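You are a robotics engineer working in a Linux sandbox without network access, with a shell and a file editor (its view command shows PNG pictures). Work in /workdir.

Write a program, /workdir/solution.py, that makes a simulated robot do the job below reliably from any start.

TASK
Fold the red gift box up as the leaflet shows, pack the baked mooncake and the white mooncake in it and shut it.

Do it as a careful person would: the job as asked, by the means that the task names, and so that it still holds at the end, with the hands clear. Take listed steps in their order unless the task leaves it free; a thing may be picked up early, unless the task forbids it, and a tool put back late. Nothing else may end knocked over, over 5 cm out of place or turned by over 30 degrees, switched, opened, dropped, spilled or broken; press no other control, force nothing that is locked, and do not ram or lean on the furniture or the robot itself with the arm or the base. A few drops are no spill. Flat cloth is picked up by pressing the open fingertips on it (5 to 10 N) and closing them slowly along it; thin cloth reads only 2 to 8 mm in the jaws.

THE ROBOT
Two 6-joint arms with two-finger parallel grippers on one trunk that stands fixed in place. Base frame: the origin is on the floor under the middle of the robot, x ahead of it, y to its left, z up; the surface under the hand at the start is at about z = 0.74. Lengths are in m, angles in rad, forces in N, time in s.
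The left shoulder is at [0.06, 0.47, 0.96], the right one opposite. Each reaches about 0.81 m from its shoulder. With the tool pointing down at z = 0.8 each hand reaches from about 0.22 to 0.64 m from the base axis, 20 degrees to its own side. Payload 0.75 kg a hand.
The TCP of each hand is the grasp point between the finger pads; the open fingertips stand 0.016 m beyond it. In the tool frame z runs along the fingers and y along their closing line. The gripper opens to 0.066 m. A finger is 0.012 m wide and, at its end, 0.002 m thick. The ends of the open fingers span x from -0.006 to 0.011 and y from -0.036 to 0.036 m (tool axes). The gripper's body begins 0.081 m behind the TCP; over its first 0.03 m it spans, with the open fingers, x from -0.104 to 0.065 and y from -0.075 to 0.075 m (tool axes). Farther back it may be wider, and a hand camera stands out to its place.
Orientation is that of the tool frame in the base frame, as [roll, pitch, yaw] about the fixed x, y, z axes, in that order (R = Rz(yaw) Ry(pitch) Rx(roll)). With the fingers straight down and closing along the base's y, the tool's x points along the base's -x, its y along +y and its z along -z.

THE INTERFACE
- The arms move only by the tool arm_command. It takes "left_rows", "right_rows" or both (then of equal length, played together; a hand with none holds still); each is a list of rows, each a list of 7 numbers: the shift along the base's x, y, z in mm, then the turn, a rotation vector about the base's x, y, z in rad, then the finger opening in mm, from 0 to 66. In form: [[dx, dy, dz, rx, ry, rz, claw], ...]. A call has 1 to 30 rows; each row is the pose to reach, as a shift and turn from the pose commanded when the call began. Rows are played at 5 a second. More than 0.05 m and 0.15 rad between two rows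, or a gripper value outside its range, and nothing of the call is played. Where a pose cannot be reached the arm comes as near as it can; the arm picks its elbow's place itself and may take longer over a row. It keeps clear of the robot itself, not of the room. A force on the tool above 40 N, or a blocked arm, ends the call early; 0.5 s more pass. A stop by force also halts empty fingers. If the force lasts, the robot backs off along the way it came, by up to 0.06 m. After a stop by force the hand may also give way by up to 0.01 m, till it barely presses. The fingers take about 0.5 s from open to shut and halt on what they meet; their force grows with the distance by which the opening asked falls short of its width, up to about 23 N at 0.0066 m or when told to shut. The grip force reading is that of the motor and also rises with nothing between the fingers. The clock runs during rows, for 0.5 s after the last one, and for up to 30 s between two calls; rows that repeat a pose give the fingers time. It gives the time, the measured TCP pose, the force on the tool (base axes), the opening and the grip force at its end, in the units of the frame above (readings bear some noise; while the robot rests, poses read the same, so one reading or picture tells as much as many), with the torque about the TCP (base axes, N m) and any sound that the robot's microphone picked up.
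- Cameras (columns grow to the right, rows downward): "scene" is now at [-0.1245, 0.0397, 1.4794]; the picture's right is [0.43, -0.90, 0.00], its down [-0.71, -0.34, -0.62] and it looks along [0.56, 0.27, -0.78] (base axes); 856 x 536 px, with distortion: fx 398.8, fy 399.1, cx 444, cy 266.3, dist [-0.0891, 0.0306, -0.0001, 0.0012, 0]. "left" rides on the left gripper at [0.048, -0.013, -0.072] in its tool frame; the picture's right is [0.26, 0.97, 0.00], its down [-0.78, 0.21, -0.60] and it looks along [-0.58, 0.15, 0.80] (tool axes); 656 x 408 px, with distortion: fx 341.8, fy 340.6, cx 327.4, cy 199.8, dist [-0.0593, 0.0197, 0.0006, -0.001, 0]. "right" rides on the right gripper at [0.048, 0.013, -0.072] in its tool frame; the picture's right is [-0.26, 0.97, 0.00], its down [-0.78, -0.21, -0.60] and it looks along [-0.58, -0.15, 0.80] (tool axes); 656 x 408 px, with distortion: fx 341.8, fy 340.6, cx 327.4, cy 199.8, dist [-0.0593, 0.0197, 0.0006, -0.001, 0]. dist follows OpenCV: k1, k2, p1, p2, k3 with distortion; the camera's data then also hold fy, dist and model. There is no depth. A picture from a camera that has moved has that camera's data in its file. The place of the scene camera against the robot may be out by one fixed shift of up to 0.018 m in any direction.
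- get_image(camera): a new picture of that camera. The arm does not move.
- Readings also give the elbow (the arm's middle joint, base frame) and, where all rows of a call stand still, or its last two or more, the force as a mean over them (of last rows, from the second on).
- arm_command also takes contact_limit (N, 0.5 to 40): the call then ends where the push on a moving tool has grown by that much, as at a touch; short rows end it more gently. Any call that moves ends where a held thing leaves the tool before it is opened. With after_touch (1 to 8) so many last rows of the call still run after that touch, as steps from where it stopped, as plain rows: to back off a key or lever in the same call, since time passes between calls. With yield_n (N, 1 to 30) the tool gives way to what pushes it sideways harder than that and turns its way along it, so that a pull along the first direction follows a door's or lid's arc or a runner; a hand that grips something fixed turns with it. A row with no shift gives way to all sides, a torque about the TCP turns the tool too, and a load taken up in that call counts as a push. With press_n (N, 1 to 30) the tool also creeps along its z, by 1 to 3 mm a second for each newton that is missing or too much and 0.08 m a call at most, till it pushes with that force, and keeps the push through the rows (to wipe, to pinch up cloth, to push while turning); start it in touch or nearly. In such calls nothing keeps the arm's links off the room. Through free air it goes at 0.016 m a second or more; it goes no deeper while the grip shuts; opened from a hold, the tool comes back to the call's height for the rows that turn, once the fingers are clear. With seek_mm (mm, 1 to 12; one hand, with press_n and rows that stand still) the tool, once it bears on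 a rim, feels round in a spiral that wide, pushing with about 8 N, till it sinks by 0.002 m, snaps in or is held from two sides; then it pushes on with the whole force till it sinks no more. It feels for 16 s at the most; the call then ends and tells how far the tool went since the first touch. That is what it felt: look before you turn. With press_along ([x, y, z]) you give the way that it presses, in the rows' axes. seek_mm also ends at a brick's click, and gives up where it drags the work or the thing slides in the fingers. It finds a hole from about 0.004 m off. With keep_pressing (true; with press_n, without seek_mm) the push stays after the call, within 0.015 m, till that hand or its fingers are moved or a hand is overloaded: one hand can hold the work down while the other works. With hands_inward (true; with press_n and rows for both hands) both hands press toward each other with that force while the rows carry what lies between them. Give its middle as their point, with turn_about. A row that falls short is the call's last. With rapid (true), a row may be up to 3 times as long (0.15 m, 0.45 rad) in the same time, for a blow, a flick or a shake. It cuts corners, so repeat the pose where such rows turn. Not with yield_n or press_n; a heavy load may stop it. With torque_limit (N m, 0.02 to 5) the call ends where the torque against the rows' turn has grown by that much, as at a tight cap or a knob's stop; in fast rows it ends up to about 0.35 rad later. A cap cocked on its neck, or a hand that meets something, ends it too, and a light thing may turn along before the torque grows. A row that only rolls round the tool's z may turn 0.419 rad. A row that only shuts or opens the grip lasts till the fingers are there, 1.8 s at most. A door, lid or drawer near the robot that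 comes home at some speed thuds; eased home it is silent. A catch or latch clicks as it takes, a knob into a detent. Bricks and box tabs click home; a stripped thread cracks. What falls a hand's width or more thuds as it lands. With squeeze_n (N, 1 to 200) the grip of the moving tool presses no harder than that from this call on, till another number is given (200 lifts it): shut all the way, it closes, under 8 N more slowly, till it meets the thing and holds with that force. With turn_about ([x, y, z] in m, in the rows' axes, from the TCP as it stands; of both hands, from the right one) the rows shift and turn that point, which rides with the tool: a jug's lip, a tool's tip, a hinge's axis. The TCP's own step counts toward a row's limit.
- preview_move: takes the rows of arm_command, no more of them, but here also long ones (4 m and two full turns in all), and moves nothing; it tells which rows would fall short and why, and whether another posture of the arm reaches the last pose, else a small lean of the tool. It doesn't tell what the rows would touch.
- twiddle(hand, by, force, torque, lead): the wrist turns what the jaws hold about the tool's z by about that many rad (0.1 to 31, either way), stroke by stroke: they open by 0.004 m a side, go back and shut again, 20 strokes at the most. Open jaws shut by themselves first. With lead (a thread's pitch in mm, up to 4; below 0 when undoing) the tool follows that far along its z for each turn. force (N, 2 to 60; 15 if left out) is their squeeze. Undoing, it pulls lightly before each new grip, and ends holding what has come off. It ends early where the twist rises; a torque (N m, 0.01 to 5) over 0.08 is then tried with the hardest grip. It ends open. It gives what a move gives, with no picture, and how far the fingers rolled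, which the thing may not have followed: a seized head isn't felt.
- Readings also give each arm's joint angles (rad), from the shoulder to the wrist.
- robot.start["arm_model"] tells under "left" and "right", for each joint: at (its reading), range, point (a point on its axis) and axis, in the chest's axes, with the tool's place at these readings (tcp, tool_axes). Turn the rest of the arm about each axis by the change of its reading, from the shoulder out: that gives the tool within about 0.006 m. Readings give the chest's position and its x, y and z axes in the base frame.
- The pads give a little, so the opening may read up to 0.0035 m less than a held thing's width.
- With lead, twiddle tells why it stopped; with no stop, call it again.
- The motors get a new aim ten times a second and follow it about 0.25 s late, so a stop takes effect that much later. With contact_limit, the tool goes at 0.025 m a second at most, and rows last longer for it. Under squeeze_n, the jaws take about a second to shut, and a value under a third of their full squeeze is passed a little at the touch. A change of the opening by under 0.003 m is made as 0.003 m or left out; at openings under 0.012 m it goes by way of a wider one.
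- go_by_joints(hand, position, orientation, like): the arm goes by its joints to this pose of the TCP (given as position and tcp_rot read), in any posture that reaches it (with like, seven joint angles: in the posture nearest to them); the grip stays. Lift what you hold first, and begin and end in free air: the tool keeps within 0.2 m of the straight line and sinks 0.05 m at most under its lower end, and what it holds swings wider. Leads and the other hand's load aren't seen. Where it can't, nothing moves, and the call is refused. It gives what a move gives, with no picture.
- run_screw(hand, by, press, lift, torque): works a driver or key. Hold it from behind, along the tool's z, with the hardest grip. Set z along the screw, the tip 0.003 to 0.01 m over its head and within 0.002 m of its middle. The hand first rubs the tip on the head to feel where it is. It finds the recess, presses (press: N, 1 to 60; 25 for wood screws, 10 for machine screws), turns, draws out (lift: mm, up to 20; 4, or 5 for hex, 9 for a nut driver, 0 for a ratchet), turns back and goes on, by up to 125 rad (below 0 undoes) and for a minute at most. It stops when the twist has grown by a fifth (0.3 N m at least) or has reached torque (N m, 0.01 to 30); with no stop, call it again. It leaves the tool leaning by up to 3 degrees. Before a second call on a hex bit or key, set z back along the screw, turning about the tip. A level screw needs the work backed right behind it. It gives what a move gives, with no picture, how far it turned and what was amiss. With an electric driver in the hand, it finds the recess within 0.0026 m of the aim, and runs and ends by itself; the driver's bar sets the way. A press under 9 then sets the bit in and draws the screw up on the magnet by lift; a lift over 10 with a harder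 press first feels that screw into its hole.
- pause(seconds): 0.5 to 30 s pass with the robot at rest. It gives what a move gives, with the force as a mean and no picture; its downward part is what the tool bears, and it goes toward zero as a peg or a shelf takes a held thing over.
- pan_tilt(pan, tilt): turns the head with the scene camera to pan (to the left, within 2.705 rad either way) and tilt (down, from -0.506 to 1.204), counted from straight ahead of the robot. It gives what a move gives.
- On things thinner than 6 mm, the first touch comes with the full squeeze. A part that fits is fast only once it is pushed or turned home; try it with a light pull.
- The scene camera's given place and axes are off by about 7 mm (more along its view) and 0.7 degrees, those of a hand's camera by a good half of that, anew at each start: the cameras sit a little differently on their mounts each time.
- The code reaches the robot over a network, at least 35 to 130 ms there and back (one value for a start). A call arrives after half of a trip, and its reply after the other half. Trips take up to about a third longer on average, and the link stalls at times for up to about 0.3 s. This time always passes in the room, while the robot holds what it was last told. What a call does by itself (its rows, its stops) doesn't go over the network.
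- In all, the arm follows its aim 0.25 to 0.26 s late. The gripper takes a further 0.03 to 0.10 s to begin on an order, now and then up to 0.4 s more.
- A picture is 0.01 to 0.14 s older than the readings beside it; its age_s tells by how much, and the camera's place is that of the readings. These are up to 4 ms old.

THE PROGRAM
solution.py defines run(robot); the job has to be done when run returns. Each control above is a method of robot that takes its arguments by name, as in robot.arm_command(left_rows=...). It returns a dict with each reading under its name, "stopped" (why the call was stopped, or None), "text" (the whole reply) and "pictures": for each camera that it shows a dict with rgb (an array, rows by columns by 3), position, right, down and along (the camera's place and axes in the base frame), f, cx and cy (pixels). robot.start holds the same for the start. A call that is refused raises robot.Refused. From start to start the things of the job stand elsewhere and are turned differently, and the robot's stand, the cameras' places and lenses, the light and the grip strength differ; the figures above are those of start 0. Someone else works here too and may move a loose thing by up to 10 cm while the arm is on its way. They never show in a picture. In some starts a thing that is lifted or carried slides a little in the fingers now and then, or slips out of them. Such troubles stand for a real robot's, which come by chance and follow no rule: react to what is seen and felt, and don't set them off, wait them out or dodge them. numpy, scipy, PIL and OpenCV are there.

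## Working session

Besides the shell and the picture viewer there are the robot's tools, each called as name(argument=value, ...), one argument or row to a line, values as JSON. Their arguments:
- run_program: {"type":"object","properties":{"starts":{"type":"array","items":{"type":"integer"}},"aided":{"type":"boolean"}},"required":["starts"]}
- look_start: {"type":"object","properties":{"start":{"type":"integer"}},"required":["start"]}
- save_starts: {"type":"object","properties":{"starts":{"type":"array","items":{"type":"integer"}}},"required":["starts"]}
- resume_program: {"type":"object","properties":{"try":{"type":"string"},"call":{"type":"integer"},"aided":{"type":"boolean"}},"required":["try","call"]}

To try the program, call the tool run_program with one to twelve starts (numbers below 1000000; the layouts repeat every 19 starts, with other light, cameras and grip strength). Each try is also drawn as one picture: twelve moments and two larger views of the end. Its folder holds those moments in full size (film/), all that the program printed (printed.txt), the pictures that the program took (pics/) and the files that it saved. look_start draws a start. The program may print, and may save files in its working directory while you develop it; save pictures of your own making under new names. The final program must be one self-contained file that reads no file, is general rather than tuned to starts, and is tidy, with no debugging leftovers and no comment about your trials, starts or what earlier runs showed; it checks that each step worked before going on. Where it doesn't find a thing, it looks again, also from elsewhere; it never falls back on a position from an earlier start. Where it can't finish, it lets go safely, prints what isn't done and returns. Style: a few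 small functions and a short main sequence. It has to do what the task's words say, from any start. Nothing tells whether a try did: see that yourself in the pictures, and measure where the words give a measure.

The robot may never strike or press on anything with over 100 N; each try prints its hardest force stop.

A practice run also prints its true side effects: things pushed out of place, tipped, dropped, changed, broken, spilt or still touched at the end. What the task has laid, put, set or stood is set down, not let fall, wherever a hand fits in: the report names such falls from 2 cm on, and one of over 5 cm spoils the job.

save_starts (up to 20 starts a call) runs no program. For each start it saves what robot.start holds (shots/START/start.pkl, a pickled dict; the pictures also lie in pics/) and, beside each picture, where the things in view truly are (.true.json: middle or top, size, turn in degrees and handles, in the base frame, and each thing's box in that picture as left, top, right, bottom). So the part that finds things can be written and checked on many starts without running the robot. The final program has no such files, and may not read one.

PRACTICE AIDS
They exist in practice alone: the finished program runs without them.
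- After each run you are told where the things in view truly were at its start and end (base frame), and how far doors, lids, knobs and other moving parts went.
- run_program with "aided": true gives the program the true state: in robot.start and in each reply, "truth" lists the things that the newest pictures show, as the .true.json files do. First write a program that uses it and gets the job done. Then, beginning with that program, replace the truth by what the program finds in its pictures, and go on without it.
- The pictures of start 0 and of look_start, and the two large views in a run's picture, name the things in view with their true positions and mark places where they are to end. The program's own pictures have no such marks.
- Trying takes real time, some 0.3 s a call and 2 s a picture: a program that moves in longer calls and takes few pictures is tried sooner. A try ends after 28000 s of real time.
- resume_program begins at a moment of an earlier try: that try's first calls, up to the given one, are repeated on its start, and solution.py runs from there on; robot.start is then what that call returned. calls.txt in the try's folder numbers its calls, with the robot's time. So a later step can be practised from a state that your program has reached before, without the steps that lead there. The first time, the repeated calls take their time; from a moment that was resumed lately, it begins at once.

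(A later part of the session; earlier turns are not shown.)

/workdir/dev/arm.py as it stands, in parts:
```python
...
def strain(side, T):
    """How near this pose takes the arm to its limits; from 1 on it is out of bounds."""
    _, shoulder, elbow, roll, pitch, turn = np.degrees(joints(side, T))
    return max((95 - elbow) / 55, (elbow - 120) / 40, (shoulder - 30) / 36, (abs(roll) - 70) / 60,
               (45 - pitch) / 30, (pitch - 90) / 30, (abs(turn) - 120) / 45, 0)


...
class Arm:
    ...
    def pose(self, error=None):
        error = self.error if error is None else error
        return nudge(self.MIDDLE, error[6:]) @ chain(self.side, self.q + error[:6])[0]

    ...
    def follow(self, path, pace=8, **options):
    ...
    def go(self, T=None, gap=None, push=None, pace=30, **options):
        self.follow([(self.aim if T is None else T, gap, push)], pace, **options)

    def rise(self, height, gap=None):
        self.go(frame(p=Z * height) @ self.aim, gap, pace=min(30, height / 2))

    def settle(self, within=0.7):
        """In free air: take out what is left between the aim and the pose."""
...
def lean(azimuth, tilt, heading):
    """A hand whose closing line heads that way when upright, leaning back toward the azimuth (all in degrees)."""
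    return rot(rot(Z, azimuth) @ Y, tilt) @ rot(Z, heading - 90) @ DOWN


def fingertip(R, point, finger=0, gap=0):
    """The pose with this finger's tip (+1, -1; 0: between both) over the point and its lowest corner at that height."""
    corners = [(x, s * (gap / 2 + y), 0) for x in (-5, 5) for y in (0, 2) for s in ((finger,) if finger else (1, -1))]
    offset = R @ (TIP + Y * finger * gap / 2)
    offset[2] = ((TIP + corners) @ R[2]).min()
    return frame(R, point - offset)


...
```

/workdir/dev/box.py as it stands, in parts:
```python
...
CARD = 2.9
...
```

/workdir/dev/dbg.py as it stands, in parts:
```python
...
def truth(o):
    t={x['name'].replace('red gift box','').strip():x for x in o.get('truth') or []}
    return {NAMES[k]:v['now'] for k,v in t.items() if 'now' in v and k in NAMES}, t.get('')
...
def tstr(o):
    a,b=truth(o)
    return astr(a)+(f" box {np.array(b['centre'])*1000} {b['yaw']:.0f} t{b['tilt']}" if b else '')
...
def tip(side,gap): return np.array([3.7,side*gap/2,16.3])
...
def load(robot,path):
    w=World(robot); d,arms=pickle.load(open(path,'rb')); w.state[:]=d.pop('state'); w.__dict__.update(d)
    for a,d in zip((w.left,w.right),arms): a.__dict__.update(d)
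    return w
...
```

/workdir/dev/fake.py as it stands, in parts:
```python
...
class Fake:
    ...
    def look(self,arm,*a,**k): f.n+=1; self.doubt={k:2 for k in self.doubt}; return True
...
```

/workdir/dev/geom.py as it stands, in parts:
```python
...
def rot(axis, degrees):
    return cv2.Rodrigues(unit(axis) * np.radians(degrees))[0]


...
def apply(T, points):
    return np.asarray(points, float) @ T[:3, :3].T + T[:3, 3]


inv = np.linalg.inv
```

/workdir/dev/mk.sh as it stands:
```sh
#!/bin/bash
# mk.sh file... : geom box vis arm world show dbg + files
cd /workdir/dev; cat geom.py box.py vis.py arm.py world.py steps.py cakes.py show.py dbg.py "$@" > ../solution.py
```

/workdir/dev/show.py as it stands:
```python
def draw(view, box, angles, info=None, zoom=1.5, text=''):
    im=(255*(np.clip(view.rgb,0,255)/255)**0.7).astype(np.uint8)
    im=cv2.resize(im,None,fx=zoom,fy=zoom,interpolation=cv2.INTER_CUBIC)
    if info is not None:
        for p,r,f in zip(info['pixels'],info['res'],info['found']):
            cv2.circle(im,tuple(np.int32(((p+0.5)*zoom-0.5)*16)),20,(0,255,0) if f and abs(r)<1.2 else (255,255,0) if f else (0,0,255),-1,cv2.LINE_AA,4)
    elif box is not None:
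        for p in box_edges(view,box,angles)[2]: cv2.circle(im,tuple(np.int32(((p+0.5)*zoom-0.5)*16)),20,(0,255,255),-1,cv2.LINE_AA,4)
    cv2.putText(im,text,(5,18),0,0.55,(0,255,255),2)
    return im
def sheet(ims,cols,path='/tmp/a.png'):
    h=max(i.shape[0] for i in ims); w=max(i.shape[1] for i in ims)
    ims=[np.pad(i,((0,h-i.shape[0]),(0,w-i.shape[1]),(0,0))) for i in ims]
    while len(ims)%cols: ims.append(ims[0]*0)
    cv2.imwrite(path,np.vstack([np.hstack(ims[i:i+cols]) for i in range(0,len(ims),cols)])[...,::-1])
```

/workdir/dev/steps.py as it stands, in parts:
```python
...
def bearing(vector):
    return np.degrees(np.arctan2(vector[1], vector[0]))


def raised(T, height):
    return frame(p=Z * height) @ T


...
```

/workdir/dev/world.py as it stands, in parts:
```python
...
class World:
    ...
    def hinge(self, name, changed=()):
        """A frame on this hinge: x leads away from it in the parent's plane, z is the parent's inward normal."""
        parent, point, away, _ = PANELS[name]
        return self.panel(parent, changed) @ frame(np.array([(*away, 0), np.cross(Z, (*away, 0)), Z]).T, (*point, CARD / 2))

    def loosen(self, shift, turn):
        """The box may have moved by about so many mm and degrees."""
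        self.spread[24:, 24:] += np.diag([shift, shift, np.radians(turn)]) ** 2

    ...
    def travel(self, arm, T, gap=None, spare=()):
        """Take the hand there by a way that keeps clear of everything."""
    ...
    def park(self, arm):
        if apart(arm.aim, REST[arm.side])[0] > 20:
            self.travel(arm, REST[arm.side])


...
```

resume_program(
  try="051_start16",
  call=296,
  aided=true,
)

```text
start 16: the program ran to its end; ended at 636 s after 179 calls; force stops 0; side effects: gift box is still touched; picture: runs/052_start16/film.png
truly, at the start (base frame, m): red gift box middle [0.441, 0.205, 0.741], turned -12.0 degrees; baked mooncake middle [0.414, -0.09, 0.755], turned -27.0 degrees; red gift box inside top [0.441, 0.207, 0.743], turned -12.0 degrees; white mooncake middle [0.461, -0.22, 0.755], turned -89.0 degrees; red gift box left front ear middle [0.32, 0.152, 0.741], turned to -0.0 degrees (shut 90.0, open 0.0); red gift box left side middle [0.336, 0.228, 0.741], turned to -0.0 degrees (shut 90.0, open 0.0); red gift box front wall middle [0.425, 0.13, 0.741], turned to -0.0 degrees (shut 90.0, open 0.0); red gift box wall top middle [0.419, 0.102, 0.741], turned to -0.0 degrees (shut 90.0, open 0.0); red gift box inner wall middle [0.413, 0.074, 0.741], turned to -0.0 degrees (shut 90.0, open 0.0); red gift box left back ear middle [0.353, 0.303, 0.741], turned to 0.0 degrees (shut 90.0, open 0.0); red gift box back wall middle [0.457, 0.281, 0.741], turned to -0.0 degrees (shut 90.0, open 0.0); red gift box left lid wing middle [0.381, 0.373, 0.741], turned to 0.0 degrees (shut 90.0, open 0.0); red gift box right front ear middle [0.529, 0.107, 0.741], turned to -0.0 degrees (shut 90.0, open 0.0);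 red gift box right side middle [0.546, 0.183, 0.741], turned to -0.0 degrees (shut 90.0, open 0.0); red gift box lid middle [0.473, 0.351, 0.741], turned to -0.0 degrees (shut 90.0, open 0.0); red gift box right back ear middle [0.562, 0.258, 0.741], turned to 0.0 degrees (shut 90.0, open 0.0)
truly, at the end (base frame, m): red gift box middle [0.402, 0.053, 0.741], turned 11.0 degrees; baked mooncake middle [0.537, -0.177, 0.755], turned -27.0 degrees; red gift box inside top [0.402, 0.054, 0.743], turned 11.0 degrees; white mooncake middle [0.461, -0.22, 0.755], turned -89.0 degrees; red gift box front wall middle [0.417, -0.023, 0.742], turned to 0.1 degrees (shut 90.0, open 0.0); red gift box wall top middle [0.423, -0.052, 0.742], turned to -0.0 degrees (shut 90.0, open 0.0); red gift box left side middle [0.298, 0.032, 0.746], turned to 10.0 degrees (shut 90.0, open 0.0); red gift box inner wall middle [0.428, -0.079, 0.742], turned to -0.0 degrees (shut 90.0, open 0.0); red gift box left back ear middle [0.283, 0.107, 0.746], turned to 0.2 degrees (shut 90.0, open 0.0); red gift box right side middle [0.508, 0.073, 0.742], turned to 1.1 degrees (shut 90.0, open 0.0); red gift box back wall middle [0.388, 0.128, 0.742], turned to 0.0 degrees (shut 90.0, open 0.0); red gift box right front ear middle [0.522, -0.003, 0.742], turned to 0.1 degrees (shut 90.0, open 0.0); red gift box left front ear middle [0.313, -0.044, 0.746], turned to 0.1 degrees (shut 90.0, open 0.0); red gift box left lid wing middle [0.281, 0.183, 0.742], turned to 0.1 degrees (shut 90.0, open 0.0); red gift box lid middle [0.374, 0.199, 0.742], turned to -0.1 degrees (shut 90.0, open 0.0); red gift box lid flap middle [0.361, 0.265, 0.742], turned to 0.1 degrees (shut 90.0, open 0.0)
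truly, parts that move: red gift box left front ear turns from 90 (shut) to 0 (open) degrees: -0 at the start, -0 to 0.2 on the way, 0.1 at the end; red gift box left side turns from 90 (shut) to 0 (open) degrees: -0 at the start, -0 to 23.3 on the way, 10 at the end; red gift box front wall turns from 90 (shut) to 0 (open) degrees: -0 at the start, -0 to 0.2 on the way, 0.1 at the end; red gift box wall top turns from 90 (shut) to 0 (open) degrees: -0 at the start, -0 to -0 on the way, -0 at the end; red gift box inner wall turns from 90 (shut) to 0 (open) degrees: -0 at the start, -0 to -0 on the way, -0 at the end; red gift box left back ear turns from 90 (shut) to 0 (open) degrees: 0 at the start, 0 to 0.3 on the way, 0.2 at the end; red gift box back wall turns from 90 (shut) to 0 (open) degrees: -0 at the start, -0 to 0.1 on the way, 0 at the end; red gift box left lid wing turns from 90 (shut) to 0 (open) degrees: 0 at the start, 0 to 0.1 on the way, 0.1 at the end
side+ -40 -1 strain 0.8 lean [-1.1 -6.4 -7.6]
8 10 2 0 2.5  (51.7 4.2|0.3) F[ 4.3 -0.3  0.5] (48.0 6.1|2.3) 2.7 3.3 3.9 4.5 (47.7 7.8|4.5)  box [406.  55. 741.] 0 t0
8 10 4 0 8  (50.9 3.6|0.5) F[ 5.  -0.   0.6] (47.8 8.8|5.8) 6.0 6.4 6.9 7.4 (46.8 10.2|7.4)  box [405.  56. 741.] 1 t0
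8 18 2 5 2.5  (50.4 3.6|0.0) F[7.7 0.  1.7] (45.8 3.8|0.1) 0.2 0.5 0.9 1.4 (45.6 5.3|1.4)  box [402.  57. 741.] 4 t0
8 18 4 5 8  (49.6 3.6|1.3) F[ 8.3 -1.   2. ] (46.5 5.3|3.0) 3.3 3.6 4.0 4.5 (45.4 6.6|4.5)  box [399.  58. 741.] 6 t0
20 18 4 5 8  (50.5 3.9|0.9) F[ 5.8 -0.1  1.9] (47.3 6.1|3.5) 3.8 4.3 4.8 5.4 (45.7 8.0|5.4)  box [397.  59. 741.] 8 t0
2 18 4 5 8  (50.3 2.7|0.6) F[ 9.6 -3.   1.9] (37.7 5.9|-0.0) 0.0 0.0 0.0 0.0 (24.7 6.2|0.0)  box [395.  59. 741.] 9 t0
8 25 4 8 8  (51.2 3.7|0.0) F[12.9 -4.   1. ] (45.0 3.6|0.1) 0.1 0.3 0.6 1.0 (43.9 4.4|1.0)  box [392.  58. 741.] 13 t0
side- 10 -1 strain 0.4 lean [ 1.6 -1.5 -9.8]
8 10 2 0 2.5  (50.6 -2.1|0.2) F[ 4.3 -6.   2. ] (48.7 8.0|11.6) 12.2 12.9 13.7 14.6 (47.5 10.6|14.6)  box [395.  57. 741.] 13 t0
8 10 4 0 8  (50.1 -2.6|0.1) F[ 4.1 -4.1  1.5] (48.6 8.4|12.7) 13.2 13.9 14.7 15.7 (47.4 11.3|15.7) -=2 box [397.  56. 741.] 13 t0
8 18 2 5 2.5  (49.9 -1.9|1.8) F[ 5.4 -4.2  1.8] (47.4 7.1|11.6) 12.0 12.7 13.4 14.3 (46.8 9.2|14.3) -=3 box [398.  55. 741.] 12 t0
8 18 4 5 8  (49.3 -2.7|2.5) F[ 6.8 -2.8  1.7] (47.8 7.3|13.8) 14.6 15.3 16.2 17.3 (46.1 10.3|17.3) -=5 box [400.  54. 741.] 12 t0
20 18 4 5 8  (48.8 -1.6|5.0) F[ 5.8 -5.   2.4] (45.2 8.9|17.1) 17.6 18.4 19.2 20.2 (44.5 11.5|20.2) -=8 box [401.  54. 741.] 12 t0
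2 18 4 5 8  (49.7 0.4|7.7) F[ 8.6 -4.5  3.4] (47.5 9.3|18.3) 18.9 19.7 20.5 21.5 (46.2 12.4|21.5) -=9 box [402.  53. 741.] 11 t0
8 25 4 8 8  (49.2 -1.3|8.4) F[ 8.4 -7.4  2.6] (46.5 8.3|19.3) 20.3 21.1 22.2 23.3 (44.9 11.4|23.3) =10 box [402.  53. 741.] 11 t0
```

```bash
cd /workdir; cat runs/052_start16/printed.txt | cut -c1-220 | head -8
```

```text
side+ -40 -1 strain 0.8 lean [-1.1 -6.4 -7.6]
8 10 2 0 2.5  (51.7 4.2|0.3) F[ 4.3 -0.3  0.5] (48.0 6.1|2.3) 2.7 3.3 3.9 4.5 (47.7 7.8|4.5)  box [406.  55. 741.] 0 t0
8 10 4 0 8  (50.9 3.6|0.5) F[ 5.  -0.   0.6] (47.8 8.8|5.8) 6.0 6.4 6.9 7.4 (46.8 10.2|7.4)  box [405.  56. 741.] 1 t0
8 18 2 5 2.5  (50.4 3.6|0.0) F[7.7 0.  1.7] (45.8 3.8|0.1) 0.2 0.5 0.9 1.4 (45.6 5.3|1.4)  box [402.  57. 741.] 4 t0
8 18 4 5 8  (49.6 3.6|1.3) F[ 8.3 -1.   2. ] (46.5 5.3|3.0) 3.3 3.6 4.0 4.5 (45.4 6.6|4.5)  box [399.  58. 741.] 6 t0
20 18 4 5 8  (50.5 3.9|0.9) F[ 5.8 -0.1  1.9] (47.3 6.1|3.5) 3.8 4.3 4.8 5.4 (45.7 8.0|5.4)  box [397.  59. 741.] 8 t0
2 18 4 5 8  (50.3 2.7|0.6) F[ 9.6 -3.   1.9] (37.7 5.9|-0.0) 0.0 0.0 0.0 0.0 (24.7 6.2|0.0)  box [395.  59. 741.] 9 t0
8 25 4 8 8  (51.2 3.7|0.0) F[12.9 -4.   1. ] (45.0 3.6|0.1) 0.1 0.3 0.6 1.0 (43.9 4.4|1.0)  box [392.  58. 741.] 13 t0
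```

```bash
cd /workdir; for i in 16 17 18 19 20 21; do echo "--- e$i"; cat dev/e$i.py | cut -c1-200; done | head -150
```

```text
--- e16
def run(robot):
    w=start_from_truth(robot); a=w.left
    w.right.anchor(frame(DOWN,(300,-300,950)))
    quiet()
    calib(w,a)
    for u,s,name in (((-1,0,0),1,'side-'),((1,0,0),-1,'side+')):
      def st():
        T=inv(w.box())@a.pose(); p=apply(T,tip(s,a.opening));q=apply(T,tip(-s,a.opening)); A,b=truth(a.reply)
        return '(%.1f %.1f %.1f %.1f g%.1f %.1fN b%.0f|%.1f)'%(q@u,q[2],p@u,p[2],a.opening,a.reply['left_gripper_force'],(np.array(b['centre'])*1000-w.box()[:3,3])@w.box()[:3,:3]@u,A.get(name,-9))
      def send(steps,**o):
        a.take(robot.arm_command(left_rows=a.rows(steps),**o))
      for depth,sq,h in ((-3,3,1.0),(-3,4.5,1.0),(-4,6,1.0),(-6,8,1.0),(-3,4.5,1.8),(-4,6,0)):
        t0=-np.degrees((CARD-h)/66); r=72
        a.go(pinch(w,u,r,t0,66,50,s=s),66,squeeze_n=200); w.loosen(8,3); ok=w.look(a,{name:3})
        if truth(a.reply)[0].get(name,0)>3: break
        a.go(pinch(w,u,r,t0,66,10,s=s),pace=10); ok=ok,w.look(a); a.settle()
        a.go(pinch(w,u,r,t0,66,depth,s=s),pace=3); line=st()
        send([(pinch(w,u,r,t0,60,depth,s=s),0)],squeeze_n=sq); line+=st()
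        g=a.opening
        send([(pinch(w,u,r,t,g,depth,s=s),0) for t in (1,4)]); line+='\n   '+st()
        if a.opening>50:
            send([(pinch(w,u,r,t,g,depth,s=s),0) for t in (11,18,24)]); line+=st()
        a.gap=a.opening
        a.go(frame(p=(0,0,15))@a.aim,squeeze_n=200); a.go(frame(p=(0,0,30))@a.aim,66); print(name,depth,sq,h,ok,line,st().split('|')[1])
--- e17
def run(robot):
    w=start_from_truth(robot); a=w.left; b=w.right
    brief()
    a.anchor(frame(DOWN,(330,520,1000)))
    calib2(w,b); b.go(frame(DOWN,(330,-350,980)))
    calib2(w,a)
    def drag(at,depth,path,yaw0=90):
        H=frame(rot(Z,yaw0)@DOWN,(*at,CARD+16.3))
        a.go(frame(p=Z*40)@w.box()@H,66); w.loosen(8,5); w.look(a)
        a.go(frame(p=Z*4)@w.box()@H,66,pace=10); a.settle()
        start=w.place.copy()
        a.go(frame(p=-Z*depth)@w.box()@H,pace=3)
        a.follow([(frame(p=-Z*depth)@w.box(start+np.array(p)*(1,1,np.pi/180))@H,None) for p in path],6)
        F=a.reply['left_wrist_force']; hand=a.pose()@inv(H)
        a.go(frame(p=Z*40)@a.aim); w.place[:]=start+np.array(path[-1])*(1,1,np.pi/180); w.loosen(15,10); ok=w.look(a)
        print(at,depth,path[-1],'hand',hand[:2,3]-start[:2],np.degrees(np.arctan2(hand[1,0],hand[0,0])-start[2]).round(1),'got',(w.place-start)*(1,1,180/np.pi),ok,F,tstr(a.reply))
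    drag((0,0),3,[(0,0,-15)],0)
    drag((0,0),3,[(-20,0,-10),(0,0,-20)],0)
    drag((-106,20),3,[(0,0,-15)],0)
    drag((0,0),3,[(-30,-30,0)],0)
    drag((0,0),1.5,[(0,40,0)],0)
    drag((0,0),6,[(0,-40,0)],0)
--- e18
def run(robot):
    w=load(robot,'/workdir/runs/025_start16/w.pkl'); a=w.left; b=w.right
    u=(-1,0,0); s=-1; t=-20
    def arc(th,d=15,g=66):
        if th<65: e=np.array([81.5+50.5*np.cos(np.radians(th)),1.5+50.5*np.sin(np.radians(th))])-d*np.array([np.cos(np.radians(65)),np.sin(np.radians(65))])
        else: e=np.array([81.5,1.5])+(50.5-d)*np.array([np.cos(np.radians(th)),np.sin(np.radians(th))])
        return push(w,u,e[0],e[1],t,gap=g,along=-20,s=s),g
    def st():
        T=inv(w.box())@a.pose(); p=apply(T,tip(s,a.opening)); A,bb=truth(a.reply)
        return '(%.0f %.0f b%.0f t%d|%.1f F%s %s)'%(-p[0],p[2],(np.array(bb['centre'])*1000-w.box()[:3,3])@w.box()[:3,0],bb['tilt'],A.get('side-',-9),np.array(a.reply['left_wrist_force']),a.reply['sto
    a.go(arc(50,g=20)[0],20)
    for top,hold in ((135,0),(135,15),(150,0),(160,0),(170,0),(180,0),(190,0),(190,15)):
        a.follow([arc(th,g=20) for th in range(60,top+1,5)],8); line=st()
        if hold: a.take(robot.pause(seconds=hold)); line+=st()
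        a.follow([arc(th,g=20) for th in range(top-5,45,-10)],12); print(top,hold,line,st().split('|')[1][:5])
    print(tstr(robot.pause(seconds=20)))
    print(tstr(robot.pause(seconds=30)))
    save(w)
--- e19
def toward(arm,p):
    d=SHOULDER[arm.side]-p; return np.degrees(np.arctan2(d[1],d[0]))
def calib(w,arm):
    c=w.box()[:3,3]; az=toward(arm,c); n=rot(Z,az)@X
    first=True
    for r,dz,daz,tilt,roll in ((20,200,0,5,0),(40,130,60,25,50),(30,110,-60,25,-40),(20,90,0,0,100),(40,80,0,0,-100),(30,70,0,10,0)):
        for extra in range(0,200,5):
            R=rot(rot(Z,az)@Y,min(extra,40-tilt))@lean(az+daz,tilt,az-90+roll); T=frame(R,c+n*(r+max(0,extra-40)*2)+Z*dz)
            if strain(arm.side,T)<0.8: break
        if first: arm.anchor(T); first=False
        else: arm.go(T)
        w.look(arm); arm.aim=arm.pose()
        d=abs(joints(arm.side,arm.read)-arm.q).max()
        if d>0.01: print('joint mismatch',d)
    print(arm.side,np.degrees(arm.error[:6]),arm.error[6:9],w.place[:2],np.degrees(w.place[2]))
def run(robot):
    w=start_from_truth(robot); a=w.left; b=w.right
    b.anchor(frame(DOWN,(330,-350,980)))
    for z in (760,820,880):
      for head in (90,0):
        for x in range(300,100,-10):
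            T=frame(lean(0,0,head),(x,-150,z)); 
            r=robot.preview_move(right_rows=[[*(T[:3,3]-b.command[:3,3]).tolist(),*rotvec(T[:3,:3]@b.command[:3,:3].T).tolist(),66]])
            if 'short' in r['text'] and 'none' not in r['text'][:60].lower(): break
        print(z,head,x,r['text'][:200])
    calib(w,a)
    def drag(at,N,path,head=0,gap=66):
        H=frame(lean(0,0,head),(*at,CARD+16.3))
        a.go(frame(p=Z*40)@w.box()@H,gap); w.loosen(8,5); w.look(a)
        a.go(frame(p=Z*4)@w.box()@H,gap,pace=10); a.settle()
        start=w.place.copy()
        a.go(w.box()@H,push=-Z*N,pace=3); h0=a.pose()@inv(H); F0=a.reply['left_wrist_force']
        a.follow([(w.box(start+np.array(p)*(1,1,np.pi/180))@H,None,-Z*N) for p in path],8)
        F=a.reply['left_wrist_force']; hand=a.pose()@inv(H)
        a.rise(40); w.place[:]=start+np.array(path[-1])*(1,1,np.pi/180); w.loosen(15,10); ok=w.look(a)
        print(at,N,path[-1],'hand',hand[:3,3]-h0[:3,3],np.degrees(np.arctan2(hand[1,0],hand[0,0])-start[2]).round(1),'got',(w.place-start)*(1,1,180/np.pi),ok,F0,F,tstr(a.reply))
    drag((0,0),4,[(0,0,-20)],90)
    drag((0,0),4,[(-20,0,-10),(0,0,-20)],90)
    drag((-106,0),4,[(0,0,20)],90)
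    drag((-106,78),4,[(0,0,20)],90,40)
    drag((0,0),4,[(-30,-30,0)],90)
    drag((0,0),2,[(0,40,0)],90)
    drag((0,0),10,[(0,-40,0)],90)
    save(w)
--- e20
def run(robot):
    w=load(robot,'/workdir/runs/031_start16/w.pkl'); a=w.left; b=w.right
    def drag(at,N,path,head=0,gap=66):
        H=frame(lean(0,0,head),(*at,CARD+16.3))
        a.go(frame(p=Z*40)@w.box()@H,gap); w.loosen(8,5); w.look(a)
        a.go(frame(p=Z*4)@w.box()@H,gap,pace=10); a.settle()
        start=w.place.copy()
        a.go(w.box()@H,push=-Z*N,pace=3); h0=a.pose()@inv(H); F0=a.reply['left_wrist_force']
        a.follow([(w.box(start+np.array(p)*(1,1,np.pi/180))@H,None,-Z*N) for p in path],8)
        F=a.reply['left_wrist_force']; hand=a.pose()@inv(H)
        a.rise(40); w.place[:]=start+np.array(path[-1])*(1,1,np.pi/180); w.loosen(15,10); ok=w.look(a)
        print(at,N,path[-1],'hand',hand[:3,3]-h0[:3,3],np.degrees(np.arctan2(hand[1,0],hand[0,0])-start[2]).round(1),'got',(w.place-start)*(1,1,180/np.pi),ok,F0,F,tstr(a.reply))
    drag((0,0),10,[(0,0,-20)],90)
    drag((0,0),16,[(0,0,20)],90)
    drag((-106,0),10,[(0,0,20)],90)
    drag((-106,78),10,[(0,0,-20)],90,40)
    drag((0,150),10,[(0,0,10)],90)
    drag((0,77),10,[(0,0,-10)],0)
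    drag((0,0),10,[(0,40,0)],90,0)
    drag((0,0),7,[(0,-40,0)],90)
    save(w)
--- e21
def run(robot):
    w=load(robot,'/workdir/runs/032_start16/w.pkl'); a=w.left; b=w.right
    w.edge=305; w.cakes=[np.array([414,-90,740.]),np.array([461,-220,740.])]
    a.go(REST['left'])
    calib(w,b); b.go(REST['right'])
    for sign,mark in ((-1,'-'),(1,'+')):
        name='side'+mark; spare=(name,'fear'+mark,'bear'+mark)
        m,h=pair(w,sweeps(w,name,50.5,(-15,15),140),[(sign*10,-15),(0,-35),(-sign*15,-35)],spare,name); arm,path,how=m.arm,m.path,m.how
        hold(w,h); rep(w,w.other(arm),'hold')
        w.travel(arm,raised(frame(p=w.hinge(name)[:3,0]*15)@path[0][0],45),66); w.look(arm)
        for k in range(4):
            end=40 if w.angles[name]<8 else 142
            sweep(w,arm,name,50.5,how,end,8*(end>90)); w.look(arm); print(name,'seen %.1f'%w.angles[name],tstr(arm.reply))
            if w.angles[name]>62: break
        w.travel(arm,REST[arm.side]); w.other(arm).rise(40)
```

```bash
cd /workdir; for f in $(grep -l "N b" runs/0[12]*/printed.txt); do echo $f; grep -A1 "N b" $f | cut -c1-190 | head -26; done | tail -64
```

```text
runs/024_start16/printed.txt
True (in 67 49 out 133 55 g66.0 0.1N b0 t0|0.0)
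-20 (in 72 1 out 134 -22 g66.0 0.0N b2 t0|0.1)
-20 (in 72 2 out 123 -17 g54.1 0.0N b2 t0|0.2)
-20 (in 72 2 out 121 -17 g52.5 4.2N b3 t0|0.9)
-12 (in 71 2 out 122 -10 g51.5 1.3N b6 t0|7.6)
-4 (in 71 2 out 123 -3 g52.0 2.3N b6 t0|14.1)
3 (in 72 2 out 122 4 g50.2 6.8N b7 t0|21.9)
3 (in 73 4 out 113 6 g39.5 10.8N b15 t0|24.7)
3 (in 68 6 out 103 7 g35.6 5.6N b24 t0|25.9)
3 (in 65 9 out 95 10 g29.9 17.3N b30 t0|29.4)
3 (in 62 10 out 90 11 g27.8 28.7N b35 t0|30.8)
3 (in 58 11 out 84 12 g26.5 29.1N b40 t0|31.9)
3 (in 68 4 out 134 6 g65.8 0.4N b33 t0|7.1)
3 (in 71 3 out 79 3 g8.6 0.1N b50 t3|5.1)
20 (in 70 4 out 78 7 g8.6 0.1N b51 t3|5.2)
20 (in 68 3 out 131 25 g66.0 0.1N b50 t4|4.8)
20 (in 70 4 out 78 6 g8.3 0.0N b56 t3|4.9)
40 (in 69 4 out 76 9 g8.3 0.0N b56 t4|4.9)
40 (in 69 3 out 120 45 g65.8 0.0N b55 t4|4.1)
40 (in 70 4 out 77 10 g9.1 0.0N b58 t4|4.9)
40 (in 68 3 out 119 44 g65.8 0.0N b58 t4|4.1)
side-=4 wing-=2 box [460. 197. 745.] -7.0 t2
runs/026_start15/printed.txt
side- -3 3 1.0 (True, True) (69.7 2.3 135.2 -0.2 g65.5 0.1N b-5|0.1)(70.9 2.1 128.5 -0.1 g57.7 4.3N b-4|0.1)
   (70.7 2.4 128.0 5.8 g57.4 3.9N b-4|6.6)(75.0 3.8 114.3 21.0 g42.9 0.1N b0|4.1) 4.1)
side+ -3 3 1.0 (True, True) (72.8 2.8 138.6 1.0 g65.8 0.8N b-1|0.0)(76.0 2.8 134.9 2.0 g58.9 2.5N b2|0.3)
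   (85.9 3.2 120.3 6.0 g34.5 0.0N b8|0.4) 0.4)
side+ -3 4.5 1.0 (True, True) (73.2 2.4 139.3 0.9 g66.1 0.0N b-1|0.4)(75.8 2.6 135.2 2.0 g59.4 4.3N b2|0.6)
   (80.1 2.8 126.7 6.6 g46.7 0.5N b6|0.7) 0.7)
side+ -4 6 1.0 (True, True) (73.7 2.4 139.8 1.0 g66.1 0.1N b1|0.7)(77.0 2.6 135.9 2.0 g58.9 3.5N b3|0.8)
   (85.4 2.9 121.8 5.9 g36.5 0.0N b5|0.8) 0.8)
side+ -6 8 1.0 (True, True) (73.7 2.2 139.8 0.7 g66.1 0.0N b0|0.8)(78.9 2.6 136.3 2.1 g57.4 2.1N b3|0.9)
   (81.8 2.4 127.4 6.5 g45.8 0.1N b2|0.7) 0.7)
side+ -3 4.5 1.8 (True, True) (75.2 2.5 141.3 2.2 g66.1 0.8N b1|0.7)(78.1 2.7 129.7 2.5 g51.6 1.8N b-3|0.7)
   (82.5 2.7 118.8 5.7 g36.5 0.0N b-6|0.0) 0.0)
side+ -4 6 0 (True, True) (70.6 2.5 134.9 -0.6 g64.4 0.0N b-1|0.0)(76.1 2.7 134.1 1.1 g58.0 3.5N b1|0.9)
   (81.7 2.9 127.4 6.8 g45.8 0.0N b1|0.4) 0.4)
```

```bash
cd /workdir; cat > dev/e31.py <<'E'
def pinch(hinge,L,how,angle,h=0.0,slack=0.0):
    slant,finger,along=how
    out,side=hinge[:3,0],hinge[:3,1]
    inner=np.array([L+3-66,along,CARD/2])
    edge=rot(-Y,angle)@(L+slack,along,h-CARD/2)
    gap=np.linalg.norm(edge-inner)
    R=rot(side,-np.degrees(np.arcsin((edge-inner)[2]/gap)))@rot(out,slant)@lean(0,0,bearing(finger*out))
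    return fingertip(R,apply(hinge,inner),-finger,gap),gap
def run(robot):
    w=load(robot,'/workdir/runs/051_start16/w1.pkl'); a=w.left; b=w.right
    L=50.5; w.park(b)
    for name,al,sl in (('side+',38,-15),('side+',30,-35)):
      first=True
      for h,press,sq in ((0,20,8),(1,20,8),(2,20,8),(-1,20,8),(-2,20,8),(3,20,8),(0.5,14,6),(0.5,26,12)):
        H=w.hinge(name); out,side=H[:3,0],H[:3,1]
        s=min((1,-1),key=lambda s:strain('left',pinch(H,L,(sl,s,al),0)[0])); how=(sl,s,al)
        def P(th,slack=0): return pinch(w.hinge(name),L,how,th,h,slack)[0]
        if first: w.travel(a,raised(P(0,3),40),66); first=False; print(name,sl,s,'strain %.1f'%strain('left',P(0)))
        else: a.go(raised(P(0,3),40),66)
        w.loosen(3,1.5); w.look(a)
        a.go(raised(P(0,3),4),pace=15); a.settle()
        def st():
            T=inv(w.hinge(name))@a.pose(); p=apply(T,tip(s,a.opening)); q=apply(T,tip(-s,a.opening))
            return ' (%.1f %.1f %.1f %.1f g%.1f %.0fN|%.1f)'%(q[0],q[2]+1.45,p[0],p[2]+1.45,a.opening,a.reply['left_gripper_force'],truth(a.reply)[0].get(name,-9))
        a.follow([(P(0,3),66),(P(0,3),66,-Z*press)],8); line=st()
        a.follow([(P(0,-1),52,-Z*press)]*3,8,squeeze_n=sq); line+=st()
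        a.follow([(P(th,-1),52,-Z*press) for th in (3,6,10,14)],8); line+=st()
        a.follow([(P(5,-1),52,-Z*press),(P(3,3),66,-Z*press),(raised(P(0,3),10),66)],10,squeeze_n=200)
        print(h,press,sq,line,tstr(a.reply)[-25:])
      a.rise(60)
E
dev/mk.sh x2.py e31.py; timeout 500 python3 dev/fake.py 2>&1 | tail -40 | cut -c1-150 | grep -v '^[-0-9]'
```

```text
side+ -15 -1 strain 0.8
side+ -35 -1 strain 0.7
sim 155.80000000000007 calls 146 cpu 1.24676513671875
```

resume_program(
  try="051_start16",
  call=296,
  aided=true,
)

```text
start 16: the program ran to its end; ended at 463 s after 144 calls; force stops 0; side effects: gift box on the floor; gift box right side is still touched; picture: runs/053_start16/film.png
truly, at the start (base frame, m): red gift box middle [0.441, 0.205, 0.741], turned -12.0 degrees; baked mooncake middle [0.414, -0.09, 0.755], turned -27.0 degrees; red gift box inside top [0.441, 0.207, 0.743], turned -12.0 degrees; white mooncake middle [0.461, -0.22, 0.755], turned -89.0 degrees; red gift box left front ear middle [0.32, 0.152, 0.741], turned to -0.0 degrees (shut 90.0, open 0.0); red gift box left side middle [0.336, 0.228, 0.741], turned to -0.0 degrees (shut 90.0, open 0.0); red gift box front wall middle [0.425, 0.13, 0.741], turned to -0.0 degrees (shut 90.0, open 0.0); red gift box wall top middle [0.419, 0.102, 0.741], turned to -0.0 degrees (shut 90.0, open 0.0); red gift box inner wall middle [0.413, 0.074, 0.741], turned to -0.0 degrees (shut 90.0, open 0.0); red gift box left back ear middle [0.353, 0.303, 0.741], turned to 0.0 degrees (shut 90.0, open 0.0); red gift box back wall middle [0.457, 0.281, 0.741], turned to -0.0 degrees (shut 90.0, open 0.0); red gift box left lid wing middle [0.381, 0.373,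 0.741], turned to 0.0 degrees (shut 90.0, open 0.0); red gift box right front ear middle [0.529, 0.107, 0.741], turned to -0.0 degrees (shut 90.0, open 0.0); red gift box right side middle [0.546, 0.183, 0.741], turned to -0.0 degrees (shut 90.0, open 0.0); red gift box lid middle [0.473, 0.351, 0.741], turned to -0.0 degrees (shut 90.0, open 0.0); red gift box right back ear middle [0.562, 0.258, 0.741], turned to 0.0 degrees (shut 90.0, open 0.0)
truly, at the end (base frame, m): red gift box middle [0.219, 0.064, 0.457], turned 122.0 degrees; baked mooncake middle [0.537, -0.177, 0.755], turned -27.0 degrees; white mooncake middle [0.461, -0.22, 0.755], turned -89.0 degrees; red gift box right side middle [0.208, 0.081, 0.562], turned to 0.1 degrees (shut 90.0, open 0.0); red gift box right back ear middle [0.211, 0.157, 0.55], turned to 0.3 degrees (shut 90.0, open 0.0); red gift box right front ear middle [0.204, 0.005, 0.574], turned to 0.2 degrees (shut 90.0, open 0.0); red gift box back wall middle [0.222, 0.14, 0.445], turned to 0.1 degrees (shut 90.0, open 0.0); red gift box front wall middle [0.215, -0.013, 0.469], turned to -0.0 degrees (shut 90.0, open 0.0); altar set leaflet middle [0.691, -0.23, 0.873], turned 90.0 degrees; red gift box wall top middle [0.214, -0.041, 0.474], turned to -0.0 degrees (shut 90.0, open 0.0); red gift box inner wall middle [0.212, -0.069, 0.478], turned to -0.0 degrees (shut 90.0, open 0.0); red gift box lid middle [0.226, 0.211, 0.433], turned to -0.0 degrees (shut 90.0, open 0.0)
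truly, parts that move: red gift box left front ear turns from 90 (shut) to 0 (open) degrees: -0 at the start, -0 to 0.2 on the way, 0.2 at the end; red gift box left side turns from 90 (shut) to 0 (open) degrees: -0 at the start, -0 to 0.2 on the way, 0.1 at the end; red gift box front wall turns from 90 (shut) to 0 (open) degrees: -0 at the start, -0 to 0.2 on the way, -0 at the end; red gift box wall top turns from 90 (shut) to 0 (open) degrees: -0 at the start, -0 to -0 on the way, -0 at the end; red gift box inner wall turns from 90 (shut) to 0 (open) degrees: -0 at the start, -0 to -0 on the way, -0 at the end; red gift box left back ear turns from 90 (shut) to 0 (open) degrees: 0 at the start, 0 to 0.3 on the way, 0.2 at the end; red gift box back wall turns from 90 (shut) to 0 (open) degrees: -0 at the start, -0 to 0.2 on the way, 0.1 at the end; red gift box left lid wing turns from 90 (shut) to 0 (open) degrees: 0 at the start, 0 to 0.1 on the way, 0.1 at the end
side+ -15 -1 strain 0.8
0 20 8  (-11.7 3.2 54.0 0.8 g65.8 0N|0.3) (-10.2 3.6 50.9 1.2 g61.1 5N|0.3) (-12.1 3.3 47.6 11.5 g60.3 7N|12.5) box [400.  55. 741.] 0 t0
1 20 8  (-12.7 3.0 53.1 0.9 g65.8 0N|0.2) (-12.7 3.2 50.5 1.2 g63.2 6N|0.4) (-12.7 3.5 48.6 13.4 g62.1 7N|14.2) box [392.  55. 741.] 0 t0
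2 20 8  (-11.4 3.4 54.4 2.4 g65.8 0N|0.2) (-11.1 3.4 49.5 2.7 g60.6 8N|0.9) (-12.0 3.5 47.1 14.1 g60.1 6N|14.0) box [384.  56. 742.] 1 t0
-1 20 8  (-12.1 4.5 52.8 0.9 g65.0 0N|0.2) (-5.4 3.5 50.2 1.0 g55.6 6N|0.1) (-7.2 3.7 46.7 10.6 g54.3 5N|10.7) box [378.  57. 741.] 2 t0
-2 20 8  (-11.7 5.4 53.2 0.8 g65.0 0N|0.9) (-3.3 4.1 50.7 1.1 g54.1 2N|0.9) (-6.8 3.5 45.9 9.1 g53.0 5N|9.9) box [372.  58. 741.] 3 t0
3 20 8  (-12.1 3.1 53.7 3.4 g65.8 0N|0.7) (-12.0 3.2 50.1 3.3 g62.1 9N|0.8) (-11.6 3.4 40.3 13.1 g52.8 0N|0.3) box [369.  59. 741.] 3 t0
0.5 14 6  (-11.0 3.5 54.5 1.4 g65.5 0N|0.3) (-11.8 3.4 47.9 1.1 g59.8 5N|0.3) (-11.7 3.7 46.9 12.5 g59.3 4N|13.0) box [360.  61. 741.] 4 t0
0.5 26 12  (-11.4 3.4 54.4 1.2 g65.8 0N|0.2) (-10.0 3.3 50.3 1.3 g60.3 10N|0.3) (-9.1 3.2 46.2 11.3 g55.9 8N|12.2) box [354.  63. 741.] 5 t0
side+ -35 1 strain 0.4
0 20 8  (-12.0 4.9 53.4 2.3 g65.5 0N|0.6) (-9.6 5.0 51.1 2.5 g60.8 5N|0.6) (-9.9 4.8 48.8 13.1 g59.3 6N|12.8) box [348.  63. 741.] 7 t0
1 20 8  (-12.4 4.6 53.4 2.4 g65.8 0N|0.1) (-11.6 4.9 50.0 2.8 g61.6 6N|0.3) (-11.5 5.0 48.1 14.7 g60.3 6N|13.8) box [341.  63. 741.] 8 t0
2 20 8  (-13.0 4.8 53.0 3.3 g66.0 0N|0.2) (-12.5 4.6 50.7 3.5 g63.2 7N|0.8) (-12.1 5.1 48.9 15.9 g61.9 6N|14.7) box [333.  62. 741.] 8 t0
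-1 20 8  (-11.5 6.0 53.9 2.6 g65.5 0N|0.2) (-5.1 5.5 49.7 2.9 g54.9 4N|0.2) (-5.7 5.1 46.7 11.8 g52.8 2N|10.2) ox [326.  61. 741.] 10 t0
-2 20 8  (-10.2 6.7 54.7 2.3 g65.0 0N|1.1) (-1.8 6.0 51.4 2.5 g53.3 2N|1.1) (-4.0 5.1 47.6 10.9 g52.0 0N|1.1) ox [319.  61. 741.] 11 t0
3 20 8  (-11.9 4.7 53.9 4.7 g65.8 0N|1.1) (-11.2 4.7 49.4 4.9 g60.6 6N|1.6) (-11.3 5.2 41.3 15.4 g53.6 0N|0.1) ox [317.  61. 741.] 11 t0
0.5 14 6  (-11.6 5.1 54.2 2.6 g65.8 0N|0.1) (-9.1 4.7 51.2 2.4 g60.3 4N|0.3) (-7.9 5.4 48.7 14.0 g57.2 4N|11.6) ox [311.  58. 741.] 13 t0
0.5 26 12  (-12.3 4.9 53.5 2.4 g65.8 0N|0.1) (-7.4 5.1 51.9 3.0 g59.3 9N|0.4) (-3.8 4.8 49.4 13.1 g53.8 7N|12.4) ox [306.  56. 742.] 15 t7
```

```bash
cd /workdir; cat runs/053_start16/printed.txt | cut -c1-220 | head -10
```

```text
side+ -15 -1 strain 0.8
0 20 8  (-11.7 3.2 54.0 0.8 g65.8 0N|0.3) (-10.2 3.6 50.9 1.2 g61.1 5N|0.3) (-12.1 3.3 47.6 11.5 g60.3 7N|12.5) box [400.  55. 741.] 0 t0
1 20 8  (-12.7 3.0 53.1 0.9 g65.8 0N|0.2) (-12.7 3.2 50.5 1.2 g63.2 6N|0.4) (-12.7 3.5 48.6 13.4 g62.1 7N|14.2) box [392.  55. 741.] 0 t0
2 20 8  (-11.4 3.4 54.4 2.4 g65.8 0N|0.2) (-11.1 3.4 49.5 2.7 g60.6 8N|0.9) (-12.0 3.5 47.1 14.1 g60.1 6N|14.0) box [384.  56. 742.] 1 t0
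-1 20 8  (-12.1 4.5 52.8 0.9 g65.0 0N|0.2) (-5.4 3.5 50.2 1.0 g55.6 6N|0.1) (-7.2 3.7 46.7 10.6 g54.3 5N|10.7) box [378.  57. 741.] 2 t0
-2 20 8  (-11.7 5.4 53.2 0.8 g65.0 0N|0.9) (-3.3 4.1 50.7 1.1 g54.1 2N|0.9) (-6.8 3.5 45.9 9.1 g53.0 5N|9.9) box [372.  58. 741.] 3 t0
3 20 8  (-12.1 3.1 53.7 3.4 g65.8 0N|0.7) (-12.0 3.2 50.1 3.3 g62.1 9N|0.8) (-11.6 3.4 40.3 13.1 g52.8 0N|0.3) box [369.  59. 741.] 3 t0
0.5 14 6  (-11.0 3.5 54.5 1.4 g65.5 0N|0.3) (-11.8 3.4 47.9 1.1 g59.8 5N|0.3) (-11.7 3.7 46.9 12.5 g59.3 4N|13.0) box [360.  61. 741.] 4 t0
0.5 26 12  (-11.4 3.4 54.4 1.2 g65.8 0N|0.2) (-10.0 3.3 50.3 1.3 g60.3 10N|0.3) (-9.1 3.2 46.2 11.3 g55.9 8N|12.2) box [354.  63. 741.] 5 t0
side+ -35 1 strain 0.4
```

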